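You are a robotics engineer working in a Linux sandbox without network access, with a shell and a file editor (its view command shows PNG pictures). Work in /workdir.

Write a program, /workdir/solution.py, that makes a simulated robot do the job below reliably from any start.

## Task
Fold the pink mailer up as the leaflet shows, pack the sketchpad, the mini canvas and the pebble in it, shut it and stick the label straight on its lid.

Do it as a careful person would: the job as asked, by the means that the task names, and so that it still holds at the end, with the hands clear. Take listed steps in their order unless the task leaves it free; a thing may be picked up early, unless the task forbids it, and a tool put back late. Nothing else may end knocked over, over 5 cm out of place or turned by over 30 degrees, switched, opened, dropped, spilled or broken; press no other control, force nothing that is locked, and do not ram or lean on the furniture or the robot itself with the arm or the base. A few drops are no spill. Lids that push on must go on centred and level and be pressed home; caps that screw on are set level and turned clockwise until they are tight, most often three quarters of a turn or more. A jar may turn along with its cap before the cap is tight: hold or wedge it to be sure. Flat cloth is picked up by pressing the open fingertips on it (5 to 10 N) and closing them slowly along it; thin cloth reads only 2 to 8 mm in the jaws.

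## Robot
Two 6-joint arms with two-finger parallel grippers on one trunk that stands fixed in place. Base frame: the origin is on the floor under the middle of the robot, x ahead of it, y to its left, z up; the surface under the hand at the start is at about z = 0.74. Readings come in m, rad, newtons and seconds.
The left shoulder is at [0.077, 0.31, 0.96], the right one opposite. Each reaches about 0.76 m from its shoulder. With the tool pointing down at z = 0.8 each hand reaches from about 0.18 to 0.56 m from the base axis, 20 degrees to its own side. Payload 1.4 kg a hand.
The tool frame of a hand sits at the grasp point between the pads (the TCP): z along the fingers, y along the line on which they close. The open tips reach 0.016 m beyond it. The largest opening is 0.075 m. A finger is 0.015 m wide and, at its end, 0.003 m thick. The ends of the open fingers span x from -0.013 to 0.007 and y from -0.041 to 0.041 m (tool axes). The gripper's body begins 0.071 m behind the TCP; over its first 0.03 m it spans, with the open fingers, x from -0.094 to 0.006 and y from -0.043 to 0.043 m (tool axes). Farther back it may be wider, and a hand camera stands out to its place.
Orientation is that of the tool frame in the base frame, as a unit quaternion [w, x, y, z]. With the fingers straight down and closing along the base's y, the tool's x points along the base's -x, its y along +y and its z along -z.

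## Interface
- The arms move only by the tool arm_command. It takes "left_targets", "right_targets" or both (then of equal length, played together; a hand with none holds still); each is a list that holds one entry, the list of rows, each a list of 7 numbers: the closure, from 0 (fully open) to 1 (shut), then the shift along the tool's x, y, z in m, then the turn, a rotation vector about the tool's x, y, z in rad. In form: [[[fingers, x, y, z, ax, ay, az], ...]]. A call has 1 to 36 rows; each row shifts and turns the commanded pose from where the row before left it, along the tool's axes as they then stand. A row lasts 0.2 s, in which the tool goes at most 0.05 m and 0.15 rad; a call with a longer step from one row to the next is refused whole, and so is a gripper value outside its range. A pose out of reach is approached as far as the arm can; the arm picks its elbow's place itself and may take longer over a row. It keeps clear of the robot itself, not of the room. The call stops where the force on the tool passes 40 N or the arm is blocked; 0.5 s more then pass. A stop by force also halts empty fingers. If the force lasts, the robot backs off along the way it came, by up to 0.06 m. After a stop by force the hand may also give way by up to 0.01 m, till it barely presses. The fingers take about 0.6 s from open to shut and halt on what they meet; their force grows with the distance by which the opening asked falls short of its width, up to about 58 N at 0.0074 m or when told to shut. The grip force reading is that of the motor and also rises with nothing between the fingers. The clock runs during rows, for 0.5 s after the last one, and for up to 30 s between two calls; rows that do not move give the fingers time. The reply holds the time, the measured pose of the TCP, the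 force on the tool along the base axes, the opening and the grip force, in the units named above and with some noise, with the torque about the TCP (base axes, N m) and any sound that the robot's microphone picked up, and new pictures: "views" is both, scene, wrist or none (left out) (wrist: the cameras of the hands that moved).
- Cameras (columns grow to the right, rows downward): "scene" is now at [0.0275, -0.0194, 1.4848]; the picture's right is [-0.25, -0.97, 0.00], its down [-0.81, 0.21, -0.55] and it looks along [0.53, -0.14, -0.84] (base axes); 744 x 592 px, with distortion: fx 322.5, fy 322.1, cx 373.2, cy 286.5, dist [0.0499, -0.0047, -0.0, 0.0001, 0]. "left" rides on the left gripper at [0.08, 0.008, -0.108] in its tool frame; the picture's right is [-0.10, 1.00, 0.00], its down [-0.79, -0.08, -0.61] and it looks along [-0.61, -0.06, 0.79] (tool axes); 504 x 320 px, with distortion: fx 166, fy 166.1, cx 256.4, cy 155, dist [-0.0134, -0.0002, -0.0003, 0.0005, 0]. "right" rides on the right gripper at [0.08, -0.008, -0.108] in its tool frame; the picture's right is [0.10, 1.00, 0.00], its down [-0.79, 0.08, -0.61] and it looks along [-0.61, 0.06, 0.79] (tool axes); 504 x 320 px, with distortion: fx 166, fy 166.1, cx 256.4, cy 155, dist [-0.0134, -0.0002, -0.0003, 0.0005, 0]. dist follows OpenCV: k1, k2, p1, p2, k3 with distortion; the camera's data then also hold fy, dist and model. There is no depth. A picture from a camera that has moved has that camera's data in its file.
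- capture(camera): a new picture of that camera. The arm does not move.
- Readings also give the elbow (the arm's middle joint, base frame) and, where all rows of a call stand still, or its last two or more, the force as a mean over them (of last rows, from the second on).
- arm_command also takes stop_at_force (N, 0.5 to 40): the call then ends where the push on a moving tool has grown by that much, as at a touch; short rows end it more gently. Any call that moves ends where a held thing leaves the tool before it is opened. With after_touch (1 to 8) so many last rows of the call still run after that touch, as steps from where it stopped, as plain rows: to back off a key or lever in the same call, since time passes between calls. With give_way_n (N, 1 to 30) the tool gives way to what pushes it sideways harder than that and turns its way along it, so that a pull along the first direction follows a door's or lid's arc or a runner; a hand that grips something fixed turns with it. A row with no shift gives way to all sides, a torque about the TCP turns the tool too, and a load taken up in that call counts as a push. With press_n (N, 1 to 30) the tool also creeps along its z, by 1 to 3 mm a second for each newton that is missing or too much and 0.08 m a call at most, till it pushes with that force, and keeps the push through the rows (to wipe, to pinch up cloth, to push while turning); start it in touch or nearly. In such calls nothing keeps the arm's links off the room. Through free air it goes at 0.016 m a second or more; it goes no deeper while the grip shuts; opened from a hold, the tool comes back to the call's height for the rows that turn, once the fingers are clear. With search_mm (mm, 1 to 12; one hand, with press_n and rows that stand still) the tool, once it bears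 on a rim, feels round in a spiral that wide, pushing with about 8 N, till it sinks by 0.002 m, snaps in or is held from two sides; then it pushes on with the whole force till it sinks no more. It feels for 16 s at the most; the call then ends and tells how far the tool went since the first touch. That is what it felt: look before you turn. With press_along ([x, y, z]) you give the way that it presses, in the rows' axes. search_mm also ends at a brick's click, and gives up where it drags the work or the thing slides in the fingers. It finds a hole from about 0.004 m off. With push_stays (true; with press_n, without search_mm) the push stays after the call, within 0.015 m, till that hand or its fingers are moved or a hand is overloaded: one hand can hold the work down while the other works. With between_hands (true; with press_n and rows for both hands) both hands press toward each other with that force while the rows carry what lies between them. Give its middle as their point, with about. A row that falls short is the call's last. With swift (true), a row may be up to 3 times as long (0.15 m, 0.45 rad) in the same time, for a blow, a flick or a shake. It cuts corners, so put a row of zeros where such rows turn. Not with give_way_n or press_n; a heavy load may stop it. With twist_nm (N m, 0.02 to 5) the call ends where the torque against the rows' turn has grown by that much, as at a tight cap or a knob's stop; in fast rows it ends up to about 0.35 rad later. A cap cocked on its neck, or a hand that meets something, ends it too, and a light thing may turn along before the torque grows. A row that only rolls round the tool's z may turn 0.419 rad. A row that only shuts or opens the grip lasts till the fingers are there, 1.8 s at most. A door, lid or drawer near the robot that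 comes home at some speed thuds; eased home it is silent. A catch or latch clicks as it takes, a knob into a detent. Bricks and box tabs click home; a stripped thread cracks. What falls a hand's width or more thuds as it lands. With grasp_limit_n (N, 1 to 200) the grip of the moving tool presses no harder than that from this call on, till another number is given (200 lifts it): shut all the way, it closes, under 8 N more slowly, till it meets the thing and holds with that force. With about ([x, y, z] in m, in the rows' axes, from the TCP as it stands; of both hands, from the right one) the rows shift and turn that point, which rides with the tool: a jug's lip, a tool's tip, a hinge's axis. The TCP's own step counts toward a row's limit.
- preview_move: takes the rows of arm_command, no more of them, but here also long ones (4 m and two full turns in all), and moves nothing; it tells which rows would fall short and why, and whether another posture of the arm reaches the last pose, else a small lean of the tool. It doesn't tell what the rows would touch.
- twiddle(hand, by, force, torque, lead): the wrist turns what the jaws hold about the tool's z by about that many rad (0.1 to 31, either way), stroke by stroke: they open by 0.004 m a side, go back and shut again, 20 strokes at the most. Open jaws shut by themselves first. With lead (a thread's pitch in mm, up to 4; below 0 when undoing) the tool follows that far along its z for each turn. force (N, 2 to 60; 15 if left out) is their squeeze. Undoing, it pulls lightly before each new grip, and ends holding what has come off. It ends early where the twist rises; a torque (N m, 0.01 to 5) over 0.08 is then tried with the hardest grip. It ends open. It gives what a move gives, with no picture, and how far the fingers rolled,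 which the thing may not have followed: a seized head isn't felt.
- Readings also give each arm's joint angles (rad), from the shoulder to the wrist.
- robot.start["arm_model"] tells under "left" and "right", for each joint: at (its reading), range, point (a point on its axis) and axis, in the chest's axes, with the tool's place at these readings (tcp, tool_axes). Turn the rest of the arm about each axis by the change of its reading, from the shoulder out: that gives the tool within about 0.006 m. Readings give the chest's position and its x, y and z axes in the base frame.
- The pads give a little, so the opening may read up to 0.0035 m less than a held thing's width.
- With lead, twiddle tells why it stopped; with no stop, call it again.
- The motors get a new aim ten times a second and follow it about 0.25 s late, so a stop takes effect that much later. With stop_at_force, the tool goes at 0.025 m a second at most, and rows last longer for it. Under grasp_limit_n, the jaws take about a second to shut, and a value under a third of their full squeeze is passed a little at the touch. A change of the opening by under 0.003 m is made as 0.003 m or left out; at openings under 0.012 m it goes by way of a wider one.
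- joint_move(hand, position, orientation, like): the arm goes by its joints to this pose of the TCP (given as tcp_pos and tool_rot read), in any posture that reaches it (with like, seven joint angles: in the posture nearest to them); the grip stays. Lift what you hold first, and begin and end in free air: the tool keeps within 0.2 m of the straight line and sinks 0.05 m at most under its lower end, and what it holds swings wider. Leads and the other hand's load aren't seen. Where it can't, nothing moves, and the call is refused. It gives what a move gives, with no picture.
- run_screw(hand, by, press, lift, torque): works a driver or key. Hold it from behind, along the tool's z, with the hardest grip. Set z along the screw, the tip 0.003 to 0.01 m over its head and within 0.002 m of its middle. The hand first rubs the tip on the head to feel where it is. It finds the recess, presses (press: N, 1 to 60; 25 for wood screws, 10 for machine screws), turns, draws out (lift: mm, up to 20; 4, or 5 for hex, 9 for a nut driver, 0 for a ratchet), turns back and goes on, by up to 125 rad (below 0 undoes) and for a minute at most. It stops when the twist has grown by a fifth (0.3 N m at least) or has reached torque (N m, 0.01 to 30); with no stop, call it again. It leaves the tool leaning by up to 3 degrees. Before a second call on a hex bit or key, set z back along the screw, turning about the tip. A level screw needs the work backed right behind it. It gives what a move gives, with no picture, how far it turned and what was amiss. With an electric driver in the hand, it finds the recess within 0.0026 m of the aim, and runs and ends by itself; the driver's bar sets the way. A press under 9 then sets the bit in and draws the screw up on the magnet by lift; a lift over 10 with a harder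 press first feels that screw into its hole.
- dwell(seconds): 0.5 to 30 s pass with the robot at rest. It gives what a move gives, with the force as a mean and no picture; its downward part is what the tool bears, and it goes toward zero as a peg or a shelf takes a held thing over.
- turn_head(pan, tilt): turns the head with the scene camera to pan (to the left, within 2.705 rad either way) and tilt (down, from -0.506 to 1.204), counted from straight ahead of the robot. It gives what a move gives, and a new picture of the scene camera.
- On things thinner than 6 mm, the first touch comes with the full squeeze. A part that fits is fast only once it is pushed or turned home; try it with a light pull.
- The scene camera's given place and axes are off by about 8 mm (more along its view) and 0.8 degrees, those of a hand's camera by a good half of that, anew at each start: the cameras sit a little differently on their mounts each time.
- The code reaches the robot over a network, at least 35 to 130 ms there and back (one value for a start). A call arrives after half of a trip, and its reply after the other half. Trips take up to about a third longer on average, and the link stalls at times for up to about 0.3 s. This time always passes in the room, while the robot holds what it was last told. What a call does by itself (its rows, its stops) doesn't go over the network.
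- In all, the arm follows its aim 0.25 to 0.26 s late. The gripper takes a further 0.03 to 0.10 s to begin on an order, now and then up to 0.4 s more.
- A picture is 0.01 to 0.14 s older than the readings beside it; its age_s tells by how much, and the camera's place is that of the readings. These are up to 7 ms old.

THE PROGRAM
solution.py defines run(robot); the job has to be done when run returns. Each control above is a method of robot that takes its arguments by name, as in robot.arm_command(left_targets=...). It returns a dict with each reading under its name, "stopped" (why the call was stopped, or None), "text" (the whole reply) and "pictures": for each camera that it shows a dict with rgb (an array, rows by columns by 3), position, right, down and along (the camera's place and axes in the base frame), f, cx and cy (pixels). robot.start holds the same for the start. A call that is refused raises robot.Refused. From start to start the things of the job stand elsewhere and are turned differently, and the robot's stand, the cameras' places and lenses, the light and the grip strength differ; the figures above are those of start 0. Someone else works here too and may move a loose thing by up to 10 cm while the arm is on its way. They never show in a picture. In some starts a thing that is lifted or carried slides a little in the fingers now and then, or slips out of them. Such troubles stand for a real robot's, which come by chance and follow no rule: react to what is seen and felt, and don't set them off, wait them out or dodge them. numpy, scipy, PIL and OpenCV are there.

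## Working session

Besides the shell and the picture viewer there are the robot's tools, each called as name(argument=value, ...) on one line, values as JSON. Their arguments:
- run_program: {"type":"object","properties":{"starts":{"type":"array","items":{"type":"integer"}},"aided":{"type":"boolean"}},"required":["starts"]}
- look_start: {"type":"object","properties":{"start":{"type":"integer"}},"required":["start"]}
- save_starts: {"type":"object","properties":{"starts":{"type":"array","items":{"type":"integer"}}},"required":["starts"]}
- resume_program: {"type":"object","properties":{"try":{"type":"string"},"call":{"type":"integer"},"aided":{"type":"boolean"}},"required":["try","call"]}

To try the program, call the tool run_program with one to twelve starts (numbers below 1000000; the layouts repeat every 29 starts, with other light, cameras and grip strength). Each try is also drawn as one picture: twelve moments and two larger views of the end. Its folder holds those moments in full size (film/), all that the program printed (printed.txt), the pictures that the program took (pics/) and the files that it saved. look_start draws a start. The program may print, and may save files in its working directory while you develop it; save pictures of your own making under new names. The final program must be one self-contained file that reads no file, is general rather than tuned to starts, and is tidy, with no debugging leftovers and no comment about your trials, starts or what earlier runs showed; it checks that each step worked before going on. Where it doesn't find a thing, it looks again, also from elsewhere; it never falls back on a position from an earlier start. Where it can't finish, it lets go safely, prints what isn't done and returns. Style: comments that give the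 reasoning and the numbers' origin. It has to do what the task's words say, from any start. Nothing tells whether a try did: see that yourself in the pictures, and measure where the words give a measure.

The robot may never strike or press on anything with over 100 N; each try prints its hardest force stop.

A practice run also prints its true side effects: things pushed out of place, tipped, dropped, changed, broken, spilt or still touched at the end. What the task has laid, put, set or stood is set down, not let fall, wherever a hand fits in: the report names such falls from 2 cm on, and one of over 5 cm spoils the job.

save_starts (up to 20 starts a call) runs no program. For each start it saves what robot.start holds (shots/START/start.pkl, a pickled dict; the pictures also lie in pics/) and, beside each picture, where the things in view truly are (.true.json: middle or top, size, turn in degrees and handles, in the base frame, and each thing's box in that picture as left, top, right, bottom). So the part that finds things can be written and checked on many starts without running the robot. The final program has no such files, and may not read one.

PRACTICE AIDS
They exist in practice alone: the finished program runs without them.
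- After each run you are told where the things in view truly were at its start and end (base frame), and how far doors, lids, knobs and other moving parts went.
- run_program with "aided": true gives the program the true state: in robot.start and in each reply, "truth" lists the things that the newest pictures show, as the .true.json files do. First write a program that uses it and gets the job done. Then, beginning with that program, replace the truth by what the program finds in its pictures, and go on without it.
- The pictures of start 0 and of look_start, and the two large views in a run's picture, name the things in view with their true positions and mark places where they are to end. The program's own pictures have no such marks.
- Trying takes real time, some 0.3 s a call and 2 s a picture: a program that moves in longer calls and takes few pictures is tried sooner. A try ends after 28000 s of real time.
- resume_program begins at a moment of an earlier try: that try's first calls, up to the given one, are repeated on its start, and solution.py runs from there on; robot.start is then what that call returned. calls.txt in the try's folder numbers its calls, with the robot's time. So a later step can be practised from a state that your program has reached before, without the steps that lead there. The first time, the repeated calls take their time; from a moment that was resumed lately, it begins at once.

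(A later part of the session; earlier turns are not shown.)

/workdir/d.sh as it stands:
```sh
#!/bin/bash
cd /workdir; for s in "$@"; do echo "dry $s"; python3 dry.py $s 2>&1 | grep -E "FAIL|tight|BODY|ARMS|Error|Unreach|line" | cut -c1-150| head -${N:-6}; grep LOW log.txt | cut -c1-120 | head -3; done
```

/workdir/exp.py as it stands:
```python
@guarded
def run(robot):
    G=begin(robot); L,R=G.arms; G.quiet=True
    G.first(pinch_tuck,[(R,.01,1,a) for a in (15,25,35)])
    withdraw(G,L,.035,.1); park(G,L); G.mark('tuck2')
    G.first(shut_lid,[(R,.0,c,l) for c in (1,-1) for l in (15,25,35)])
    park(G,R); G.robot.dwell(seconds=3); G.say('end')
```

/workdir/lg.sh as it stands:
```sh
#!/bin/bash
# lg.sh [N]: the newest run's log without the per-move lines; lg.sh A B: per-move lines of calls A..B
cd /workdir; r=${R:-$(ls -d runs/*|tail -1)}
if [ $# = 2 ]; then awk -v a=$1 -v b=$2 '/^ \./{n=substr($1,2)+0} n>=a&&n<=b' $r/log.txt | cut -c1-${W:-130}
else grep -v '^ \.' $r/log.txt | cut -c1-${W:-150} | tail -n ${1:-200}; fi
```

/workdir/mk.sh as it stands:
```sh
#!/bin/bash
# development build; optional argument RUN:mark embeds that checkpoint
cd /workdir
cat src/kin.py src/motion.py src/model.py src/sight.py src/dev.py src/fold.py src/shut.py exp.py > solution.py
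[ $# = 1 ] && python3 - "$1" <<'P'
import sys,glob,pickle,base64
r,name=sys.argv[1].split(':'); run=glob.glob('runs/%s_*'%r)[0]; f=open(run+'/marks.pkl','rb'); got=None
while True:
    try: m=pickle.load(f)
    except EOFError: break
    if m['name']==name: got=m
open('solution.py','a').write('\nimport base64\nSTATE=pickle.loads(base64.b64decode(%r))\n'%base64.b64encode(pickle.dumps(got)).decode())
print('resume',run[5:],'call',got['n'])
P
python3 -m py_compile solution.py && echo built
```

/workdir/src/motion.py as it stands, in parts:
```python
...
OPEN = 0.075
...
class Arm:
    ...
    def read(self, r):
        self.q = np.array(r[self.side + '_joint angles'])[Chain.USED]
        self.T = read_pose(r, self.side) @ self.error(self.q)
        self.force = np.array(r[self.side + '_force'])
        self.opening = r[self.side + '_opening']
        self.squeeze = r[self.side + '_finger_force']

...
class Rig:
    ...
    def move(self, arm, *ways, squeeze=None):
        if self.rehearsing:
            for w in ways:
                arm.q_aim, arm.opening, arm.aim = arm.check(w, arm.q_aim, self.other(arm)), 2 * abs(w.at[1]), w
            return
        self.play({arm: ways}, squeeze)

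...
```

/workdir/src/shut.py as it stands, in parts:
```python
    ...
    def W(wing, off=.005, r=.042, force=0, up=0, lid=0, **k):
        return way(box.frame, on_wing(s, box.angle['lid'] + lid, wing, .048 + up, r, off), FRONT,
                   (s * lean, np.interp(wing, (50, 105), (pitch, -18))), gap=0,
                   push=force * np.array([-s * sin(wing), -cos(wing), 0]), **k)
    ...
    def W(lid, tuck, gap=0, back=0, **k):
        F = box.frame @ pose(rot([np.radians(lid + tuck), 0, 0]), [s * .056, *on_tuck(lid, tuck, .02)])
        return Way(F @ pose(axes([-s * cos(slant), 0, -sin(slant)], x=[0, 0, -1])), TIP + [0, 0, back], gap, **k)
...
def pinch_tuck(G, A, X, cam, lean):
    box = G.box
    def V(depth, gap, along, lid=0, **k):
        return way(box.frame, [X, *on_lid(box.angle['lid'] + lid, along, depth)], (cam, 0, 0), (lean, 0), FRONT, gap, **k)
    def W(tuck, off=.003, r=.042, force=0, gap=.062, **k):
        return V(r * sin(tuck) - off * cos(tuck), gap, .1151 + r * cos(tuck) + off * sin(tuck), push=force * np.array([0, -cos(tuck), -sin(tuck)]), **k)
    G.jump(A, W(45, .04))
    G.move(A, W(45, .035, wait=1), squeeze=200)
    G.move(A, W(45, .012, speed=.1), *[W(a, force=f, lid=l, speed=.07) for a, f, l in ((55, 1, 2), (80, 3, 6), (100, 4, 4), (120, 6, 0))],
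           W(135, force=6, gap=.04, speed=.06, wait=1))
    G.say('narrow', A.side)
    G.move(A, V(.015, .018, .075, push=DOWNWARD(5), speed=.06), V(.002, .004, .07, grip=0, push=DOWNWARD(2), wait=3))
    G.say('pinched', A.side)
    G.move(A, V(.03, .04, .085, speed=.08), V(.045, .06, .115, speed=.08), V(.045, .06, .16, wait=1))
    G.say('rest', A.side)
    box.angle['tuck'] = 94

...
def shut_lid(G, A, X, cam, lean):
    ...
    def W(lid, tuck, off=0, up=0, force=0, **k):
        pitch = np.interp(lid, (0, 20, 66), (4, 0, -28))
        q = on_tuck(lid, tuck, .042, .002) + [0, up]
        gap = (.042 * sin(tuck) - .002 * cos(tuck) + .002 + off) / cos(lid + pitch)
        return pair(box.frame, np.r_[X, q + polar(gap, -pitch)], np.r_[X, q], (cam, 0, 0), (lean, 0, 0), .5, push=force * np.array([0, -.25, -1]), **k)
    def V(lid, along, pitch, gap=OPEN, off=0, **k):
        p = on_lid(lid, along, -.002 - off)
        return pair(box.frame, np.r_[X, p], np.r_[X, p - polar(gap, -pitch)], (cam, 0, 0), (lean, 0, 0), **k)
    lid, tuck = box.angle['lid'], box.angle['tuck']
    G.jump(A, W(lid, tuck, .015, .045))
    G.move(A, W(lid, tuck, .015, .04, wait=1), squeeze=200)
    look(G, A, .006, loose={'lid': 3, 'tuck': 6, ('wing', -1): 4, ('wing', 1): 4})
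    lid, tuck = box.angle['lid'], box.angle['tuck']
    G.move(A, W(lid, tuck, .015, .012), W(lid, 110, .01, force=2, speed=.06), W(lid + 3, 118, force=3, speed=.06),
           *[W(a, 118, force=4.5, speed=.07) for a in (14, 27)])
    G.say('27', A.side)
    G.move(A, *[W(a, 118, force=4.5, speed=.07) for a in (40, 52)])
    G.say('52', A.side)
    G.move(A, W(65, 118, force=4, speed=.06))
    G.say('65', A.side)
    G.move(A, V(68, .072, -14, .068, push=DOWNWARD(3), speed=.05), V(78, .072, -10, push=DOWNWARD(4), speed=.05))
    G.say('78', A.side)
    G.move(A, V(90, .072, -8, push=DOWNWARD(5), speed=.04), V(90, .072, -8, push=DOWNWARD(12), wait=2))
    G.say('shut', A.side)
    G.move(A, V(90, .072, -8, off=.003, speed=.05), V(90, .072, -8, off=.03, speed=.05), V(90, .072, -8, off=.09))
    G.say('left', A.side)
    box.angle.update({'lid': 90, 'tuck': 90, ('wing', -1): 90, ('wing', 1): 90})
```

resume_program(try="056_start7", call=329, aided=true)

```text
start 7: the program ran to its end; ended at 569 s after 28 calls; force stops 0; side effects: none; picture: runs/057_start7/film.png
truly, at the start (base frame, m): pink mailer middle [0.429, -0.146, 0.741], turned -77.0 degrees; sketchpad middle [0.447, 0.382, 0.754], turned -40.0 degrees; pink mailer inside top [0.433, -0.145, 0.743], turned -77.0 degrees; mini canvas middle [0.537, 0.363, 0.754], turned -124.0 degrees; pebble middle [0.487, 0.3, 0.755], turned 52.0 degrees; label middle [0.614, 0.251, 0.821], turned -128.0 degrees; pink mailer left front ear middle [0.316, -0.053, 0.741], turned to -0.0 degrees (shut 90.0, open 0.0); pink mailer left wall top middle [0.394, 0.01, 0.741], turned to 0.0 degrees (shut 90.0, open 0.0); pink mailer left inner wall middle [0.386, 0.043, 0.741], turned to 0.0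 degrees (shut 90.0, open 0.0); pink mailer left outer wall middle [0.401, -0.024, 0.741], turned to -0.0 degrees (shut 90.0, open 0.0); pink mailer front wall middle [0.341, -0.166, 0.741], turned to 0.0 degrees (shut 90.0, open 0.0); pink mailer left back ear middle [0.49, -0.013, 0.741], turned to 0.0 degrees (shut 90.0, open 0.0); pink mailer back wall middle [0.518, -0.126, 0.741], turned to -0.0 degrees (shut 90.0, open 0.0); pink mailer right front ear middle [0.368, -0.279, 0.741], turned to -0.0 degrees (shut 90.0, open 0.0); pink mailer left lid wing middle [0.581, -0.003, 0.741], turned to 0.0 degrees (shut 90.0, open 0.0); pink mailer right outer wall middle [0.457, -0.268, 0.741], turned to -0.0 degrees (shut 90.0, open 0.0)
truly, at the end (base frame, m): pink mailer middle [0.393, -0.109, 0.741], turned -105.0 degrees; sketchpad middle [0.447, 0.382, 0.754], turned -40.0 degrees; mini canvas middle [0.537, 0.363, 0.754], turned -124.0 degrees; pebble middle [0.487, 0.3, 0.755], turned 52.0 degrees; label middle [0.614, 0.251, 0.821], turned -128.0 degrees; folded white t-shirt middle [0.437, -0.57, 0.771], turned -89.0 degrees; pink mailer right lid wing middle [0.369, -0.187, 0.822], turned to 91.1 degrees (shut 90.0, open 0.0); pink mailer right wall top middle [0.369, -0.196, 0.804], turned to 91.2 degrees (shut 90.0, open 0.0); folded teal t-shirt middle [0.447, -0.565, 0.75], turned -91.0 degrees; pink mailer right outer wall middle [0.369, -0.199, 0.773], turned to 89.6 degrees (shut 90.0, open 0.0); pink mailer right inner wall middle [0.37, -0.193, 0.773], turned to 88.1 degrees (shut 90.0, open 0.0); pink mailer right back ear middle [0.4, -0.204, 0.771], turned to 89.5 degrees (shut 90.0, open 0.0); small grey board middle [0.559, 0.294, 0.743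], turned -128.0 degrees; pink mailer tuck flap middle [0.335, -0.094, 0.87], turned to 50.2 degrees (shut 90.0, open 0.0); pink mailer lid middle [0.405, -0.112, 0.84], turned to 50.4 degrees (shut 90.0, open 0.0); pink mailer front wall middle [0.336, -0.094, 0.773], turned to 90.9 degrees (shut 90.0, open 0.0)
truly, parts that move: pink mailer left front ear turns from 90 (shut) to 0 (open) degrees: -0 at the start, -0 to -0 on the way, -0 at the end; pink mailer left wall top turns from 90 (shut) to 0 (open) degrees: 0 at the start, 0 to 87 on the way, 86.6 at the end; pink mailer left inner wall turns from 90 (shut) to 0 (open) degrees: 0 at the start, 0 to 93.7 on the way, 93.6 at the end; pink mailer left outer wall turns from 90 (shut) to 0 (open) degrees: -0 at the start, -0 to 90.3 on the way, 89.6 at the end; pink mailer front wall turns from 90 (shut) to 0 (open) degrees: 0 at the start, 0 to 90.9 on the way, 90.9 at the end; pink mailer left back ear turns from 90 (shut) to 0 (open) degrees: 0 at the start, 0 to 0 on the way, 0 at the end; pink mailer back wall turns from 90 (shut) to 0 (open) degrees: -0 at the start, -0 to 91.2 on the way, 91.2 at the end; pink mailer right front ear turns from 90 (shut) to 0 (open) degrees: -0 at the start, -0 to 89.9 on the way, 89.5 at the end
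```

```bash
cd /workdir; W=150 ./lg.sh 0 90
```

```text
pinch_tuck ['right', 0.01, 1, 15]
 .1 r [3 82 240] e [-1 -0 3] [1 0 -0] F [-1 -1 -0] g75.0/0  
 .2 r [2 45 230] e [-1 -2 -4] [-1 -0 -0] F [-1 1 -1] g61.9/0  
 .3 r [7 10 177] e [3 -11 25] [-1 1 -1] F [1 -4 16] g41.6/7  the left forearm leant on something, up to 7 N
narrow L=4 LLW=88 RLW=91 TF=91 m=[389 -105 741]/-104.0/0
 .5 r [6 62 129] e [2 11 -5] [2 -1 0] F [0 1 -0] g0.0/43  
pinched L=5 LLW=88 RLW=91 TF=55 m=[389 -105 742]/-104.0/0
 .7 r [4 13 220] e [1 2 -3] [1 -1 0] F [1 -1 -1] g60.0/0  
rest L=2 LLW=88 RLW=91 TF=50 m=[386 -106 742]/-105.0/0
 .9 l [-91 -90 121] e [2 -0 -0] [0 0 -0] F [1 1 -0] g34.8/0  
 .10 l [-484 -223 185] e [1 -2 -5] [-1 -0 0] F [0 0 -1] g34.8/0  
MARK tuck2 339
shut_lid ['right', 0.0, 1, 15]
 .11 r [-7 40 223] e [0 -1 2] [0 0 0] F [2 -2 -1] g60.0/0  
 .12 r [-8 40 217] e [0 -1 1] [0 0 0] F [-0 0 -0] g60.0/0  
look13 r  60/37 dm[-3 4 1] d[-0 -0 1][-0 0 0][1 -3 -1] q[6 1 -1 -5 -11 -18] lid=5(2) tuck=86(50) Lw=90(88) Rw=91(91)
 .14 r [-3 -14 132] e [2 -11 -3] [-2 -1 0] F [-3 -0 5] g41.6/2  
27 L=37 LLW=88 RLW=91 TF=105 m=[390 -108 741]/-104.0/0
 .16 r [-3 -44 91] e [6 -15 -11] [-4 -1 1] F [-2 0 2] g45.4/2  
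52 L=68 LLW=89 RLW=91 TF=79 m=[394 -113 741]/-104.0/0
 .18 r [-3 -51 69] e [8 -14 -13] [-4 -2 1] F [-1 -0 3] g50.7/1  
65 L=80 LLW=89 RLW=91 TF=70 m=[396 -116 741]/-104.0/0
 .20 r [-3 -23 76] e [6 -2 -5] [-1 -1 -1] F [1 0 3] g75.0/0  
78 L=83 LLW=89 RLW=91 TF=58 m=[393 -113 741]/-105.0/0
 .22 r [-2 -25 68] e [6 -2 2] [0 -1 -0] F [1 -1 15] g75.0/0  
shut L=87 LLW=89 RLW=91 TF=41 m=[393 -113 741]/-105.0/0
 .24 r [-5 -22 157] e [-0 0 1] [0 0 0] F [0 -1 -0] g75.0/0  
left L=50 LLW=89 RLW=91 TF=50 m=[393 -109 741]/-105.0/0
 .26 r [324 -10 185] e [-1 -1 -5] [-1 0 0] F [-0 1 0] g75.0/0  
end L=50 RLW=91 TF=50 m=[393 -109 741]/-105.0/0
MARK end 357
real 245
```

```bash
cd /workdir && python3 - <<'P'
s=open('src/shut.py').read()
s=s.replace("""def W(tuck, off=.003, r=.042, force=0, gap=.062, **k):""","""def W(tuck, off=.003, r=.04, force=0, gap=OPEN, **k):""")
s=s.replace("""((55, 1, 2), (80, 3, 6), (100, 4, 4), (120, 6, 0))],
           W(135, force=6, gap=.04, speed=.06, wait=1))
""","""((55, 1, 0), (80, 3, 3), (100, 5, 0), (120, 7, 0))],
           W(135, force=8, speed=.06, wait=1))
    G.say('down', A.side)
    G.move(A, W(135, force=7, gap=.04, wait=1))
""")
s=s.replace("push=force * np.array([0, -.25, -1]), **k)","push=force * np.array([0, np.interp(lid, (0, 25, 60), (.2, -.1, .6)), -1]), **k)")
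s=s.replace("""W(lid, 110, .01, force=2, speed=.06), W(lid + 3, 118, force=3, speed=.06),
           *[W(a, 118, force=4.5, speed=.07) for a in (14, 27)])""","""W(lid, 118, .015, force=2, speed=.06, wait=1), W(lid + 3, 122, force=3, speed=.06),
           *[W(a, 122, force=3.5, speed=.07) for a in (14, 27)])""")
s=s.replace("W(a, 118, force=4.5, speed=.07) for a in (40, 52)","W(a, 122, force=2.5, speed=.07) for a in (40, 52)").replace("W(65, 118, force=4, speed=.06)","W(66, 122, force=2.5, speed=.06)")
open('src/shut.py','w').write(s)
P
./mk.sh 056:wing2; timeout 200 ./d.sh 7; grep -v '^ \.' log.txt | grep -v ' m='
```

```text
resume 056_start7 call 329
built
dry 7
  no [0.01, 1, 15] joint limit
pinch_tuck ['right', 0.01, 1, 25]
MARK tuck2 341
shut_lid ['right', 0.0, 1, 15]
MARK end 358
real 0
```

resume_program(try="056_start7", call=329, aided=true)

```text
start 7: the program ran to its end; ended at 569 s after 30 calls; force stops 0; side effects: none; picture: runs/058_start7/film.png
truly, at the start (base frame, m): pink mailer middle [0.429, -0.146, 0.741], turned -77.0 degrees; sketchpad middle [0.447, 0.382, 0.754], turned -40.0 degrees; pink mailer inside top [0.433, -0.145, 0.743], turned -77.0 degrees; mini canvas middle [0.537, 0.363, 0.754], turned -124.0 degrees; pebble middle [0.487, 0.3, 0.755], turned 52.0 degrees; label middle [0.614, 0.251, 0.821], turned -128.0 degrees; pink mailer left front ear middle [0.316, -0.053, 0.741], turned to -0.0 degrees (shut 90.0, open 0.0); pink mailer left wall top middle [0.394, 0.01, 0.741], turned to 0.0 degrees (shut 90.0, open 0.0); pink mailer left inner wall middle [0.386, 0.043, 0.741], turned to 0.0 degrees (shut 90.0, open 0.0); pink mailer left outer wall middle [0.401, -0.024, 0.741], turned to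 -0.0 degrees (shut 90.0, open 0.0); pink mailer front wall middle [0.341, -0.166, 0.741], turned to 0.0 degrees (shut 90.0, open 0.0); pink mailer left back ear middle [0.49, -0.013, 0.741], turned to 0.0 degrees (shut 90.0, open 0.0); pink mailer back wall middle [0.518, -0.126, 0.741], turned to -0.0 degrees (shut 90.0, open 0.0); pink mailer right front ear middle [0.368, -0.279, 0.741], turned to -0.0 degrees (shut 90.0, open 0.0); pink mailer left lid wing middle [0.581, -0.003, 0.741], turned to 0.0 degrees (shut 90.0, open 0.0); pink mailer right outer wall middle [0.457, -0.268, 0.741], turned to -0.0 degrees (shut 90.0, open 0.0)
truly, at the end (base frame, m): pink mailer middle [0.396, -0.232, 0.741], turned -115.0 degrees; sketchpad middle [0.447, 0.382, 0.754], turned -40.0 degrees; pink mailer inside top [0.4, -0.234, 0.743], turned -115.0 degrees; mini canvas middle [0.537, 0.363, 0.754], turned -124.0 degrees; pebble middle [0.487, 0.3, 0.755], turned 52.0 degrees; label middle [0.614, 0.251, 0.821], turned -128.0 degrees; pink mailer right lid wing middle [0.382, -0.316, 0.855], turned to 91.1 degrees (shut 90.0, open 0.0); pink mailer right wall top middle [0.358, -0.314, 0.804], turned to 91.3 degrees (shut 90.0, open 0.0); pink mailer right outer wall middle [0.356, -0.317, 0.773], turned to 89.6 degrees (shut 90.0, open 0.0); pink mailer right inner wall middle [0.359, -0.311, 0.773], turned to 88.1 degrees (shut 90.0, open 0.0); pink mailer tuck flap middle [0.401, -0.234, 0.907], turned to 92.3 degrees (shut 90.0, open 0.0); pink mailer lid middle [0.438, -0.252, 0.86], turned to 15.1 degrees (shut 90.0, open 0.0); folded white t-shirt middle [0.437, -0.57, 0.771], turned -89.0 degrees; pink mailer front wall middle [0.343, -0.207, 0.773], turned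 to 89.7 degrees (shut 90.0, open 0.0); folded teal t-shirt middle [0.447, -0.565, 0.75], turned -91.0 degrees; pink mailer back wall middle [0.45, -0.258, 0.773], turned to 89.3 degrees (shut 90.0, open 0.0)
truly, parts that move: pink mailer left front ear turns from 90 (shut) to 0 (open) degrees: -0 at the start, -0 to 89.6 on the way, 89.5 at the end; pink mailer left wall top turns from 90 (shut) to 0 (open) degrees: 0 at the start, 0 to 86.8 on the way, 86.4 at the end; pink mailer left inner wall turns from 90 (shut) to 0 (open) degrees: 0 at the start, 0 to 93.6 on the way, 92.9 at the end; pink mailer left outer wall turns from 90 (shut) to 0 (open) degrees: -0 at the start, -0 to 89.9 on the way, 89.6 at the end; pink mailer front wall turns from 90 (shut) to 0 (open) degrees: 0 at the start, 0 to 89.7 on the way, 89.7 at the end; pink mailer left back ear turns from 90 (shut) to 0 (open) degrees: 0 at the start, 0 to 0 on the way, 0 at the end; pink mailer back wall turns from 90 (shut) to 0 (open) degrees: -0 at the start, -0 to 91.2 on the way, 89.3 at the end; pink mailer right front ear turns from 90 (shut) to 0 (open) degrees: -0 at the start, -0 to 89.5 on the way, 89.5 at the end
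```

```bash
cd /workdir; W=150 ./lg.sh 0 90
```

```text
pinch_tuck ['right', 0.01, 1, 25]
 .1 r [2 89 239] e [-2 -1 3] [0 0 -0] F [0 -2 -1] g75.0/0  
 .2 r [2 47 230] e [-1 -2 -2] [-1 -0 -0] F [-1 1 -0] g75.0/0  
 .3 r [8 10 177] e [3 -13 24] [-2 1 -1] F [3 -8 16] g75.0/0  
down L=7 LLW=88 RLW=91 TF=88 m=[389 -105 741]/-104.0/0
 .5 r [6 45 154] e [1 24 2] [5 -0 -1] F [0 -0 3] g39.9/0  
narrow L=-4 LLW=88 RLW=91 TF=146 m=[390 -105 741]/-104.0/0
 .7 r [6 51 143] e [1 0 9] [0 0 -1] F [2 -2 7] g6.8/56  
pinched L=4 LLW=88 RLW=91 TF=172 m=[390 -105 741]/-104.0/0
 .9 r [4 7 224] e [-1 0 1] [-0 0 -0] F [1 -0 -0] g59.7/0  
rest L=-1 LLW=88 RLW=91 TF=91 m=[390 -105 741]/-104.0/0
 .11 l [-93 -91 121] e [-1 -1 -1] [-0 -0 0] F [1 2 -0] g34.8/0  
 .12 l [-487 -216 186] e [0 -2 -4] [-1 -0 -0] F [0 1 -0] g34.8/0  
MARK tuck2 341
shut_lid ['right', 0.0, 1, 15]
 .13 r [-4 39 223] e [2 -0 2] [0 0 -0] F [2 -1 -0] g59.7/0  
 .14 r [-5 40 217] e [1 0 1] [0 0 0] F [0 1 0] g59.7/0  
look15 r  90/16 dm[-3 6 1] d[-0 0 1][0 0 -0][2 -1 0] q[7 0 0 -6 -11 -17] lid=-1(-1) tuck=91(91) Lw=90(88) Rw=90(91)
 .16 r [-8 20 132] e [-0 5 -1] [1 0 0] F [-0 2 3] g42.4/2  
27 L=10 LLW=88 RLW=91 TF=136 m=[375 -103 742]/-104.0/0
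 .18 r [-7 30 101] e [1 5 0] [1 -0 -1] F [-1 2 1] g44.5/4  
52 L=12 LLW=88 RLW=91 TF=131 m=[345 -97 742]/-104.0/1
 .20 r [-8 42 96] e [1 17 15] [5 -0 -2] F [0 -2 10] g49.8/6  
65 L=14 LLW=88 RLW=91 TF=127 m=[341 -97 741]/-104.0/0
 .22 r [-5 53 103] e [2 18 22] [5 -0 -2] F [4 -3 14] g75.0/0  
78 L=9 LLW=88 RLW=91 TF=102 m=[340 -96 742]/-103.0/0
 .24 r [-6 65 92] e [2 37 26] [9 -0 -2] F [1 4 19] g75.0/0  
shut L=42 LLW=88 RLW=91 TF=108 m=[345 -98 766]/-103.0/25
 .26 r [-9 44 158] e [-0 1 2] [0 0 0] F [0 1 -1] g75.0/0  
left L=16 LLW=88 RLW=91 TF=93 m=[330 -95 741]/-103.0/0
 .28 r [210 -8 186] e [-1 -0 -4] [-1 0 1] F [-0 2 0] g75.0/0  
end L=15 RLW=91 TF=92 m=[396 -232 741]/-115.0/0
MARK end 359
real 98
```

```bash
cd /workdir; ls; wc -l src/*.py exp.py; cat mk.sh
```

```text
__pycache__
an1.py
an2.py
an3.py
an4.py
avg.npy
cams.pkl
coll.pkl
d.sh
dry.py
exp.py
exp_030.py
exp_051.py
f2.py
f3.py
f4.py
f5.py
f6.py
f7.py
f8.py
f9.py
feas.py
fits.pkl
gen_prev.py
lab.py
last.py
lg.sh
log.txt
m1.png
m2.png
marks.pkl
mk.sh
montage.py
pics
prev.pkl
prev_data.py
rec.pkl
runs
shots
solution.py
src
src_050
start0
t1.py
t2.py
t3.py
t4.py
t5.py
t6.py
t7.py
topview.py
trace.pkl
vis.py
  107 src/dev.py
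   37 src/exp_fold.py
  274 src/fold.py
  229 src/fold_047.py
  263 src/fold_049.py
   78 src/kin.py
   66 src/model.py
  260 src/motion.py
  154 src/shut.py
  240 src/sight.py
    7 exp.py
 1715 total
#!/bin/bash
# development build; optional argument RUN:mark embeds that checkpoint
cd /workdir
cat src/kin.py src/motion.py src/model.py src/sight.py src/dev.py src/fold.py src/shut.py exp.py > solution.py
[ $# = 1 ] && python3 - "$1" <<'P'
import sys,glob,pickle,base64
r,name=sys.argv[1].split(':'); run=glob.glob('runs/%s_*'%r)[0]; f=open(run+'/marks.pkl','rb'); got=None
while True:
    try: m=pickle.load(f)
    except EOFError: break
    if m['name']==name: got=m
open('solution.py','a').write('\nimport base64\nSTATE=pickle.loads(base64.b64decode(%r))\n'%base64.b64encode(pickle.dumps(got)).decode())
print('resume',run[5:],'call',got['n'])
P
python3 -m py_compile solution.py && echo built
```

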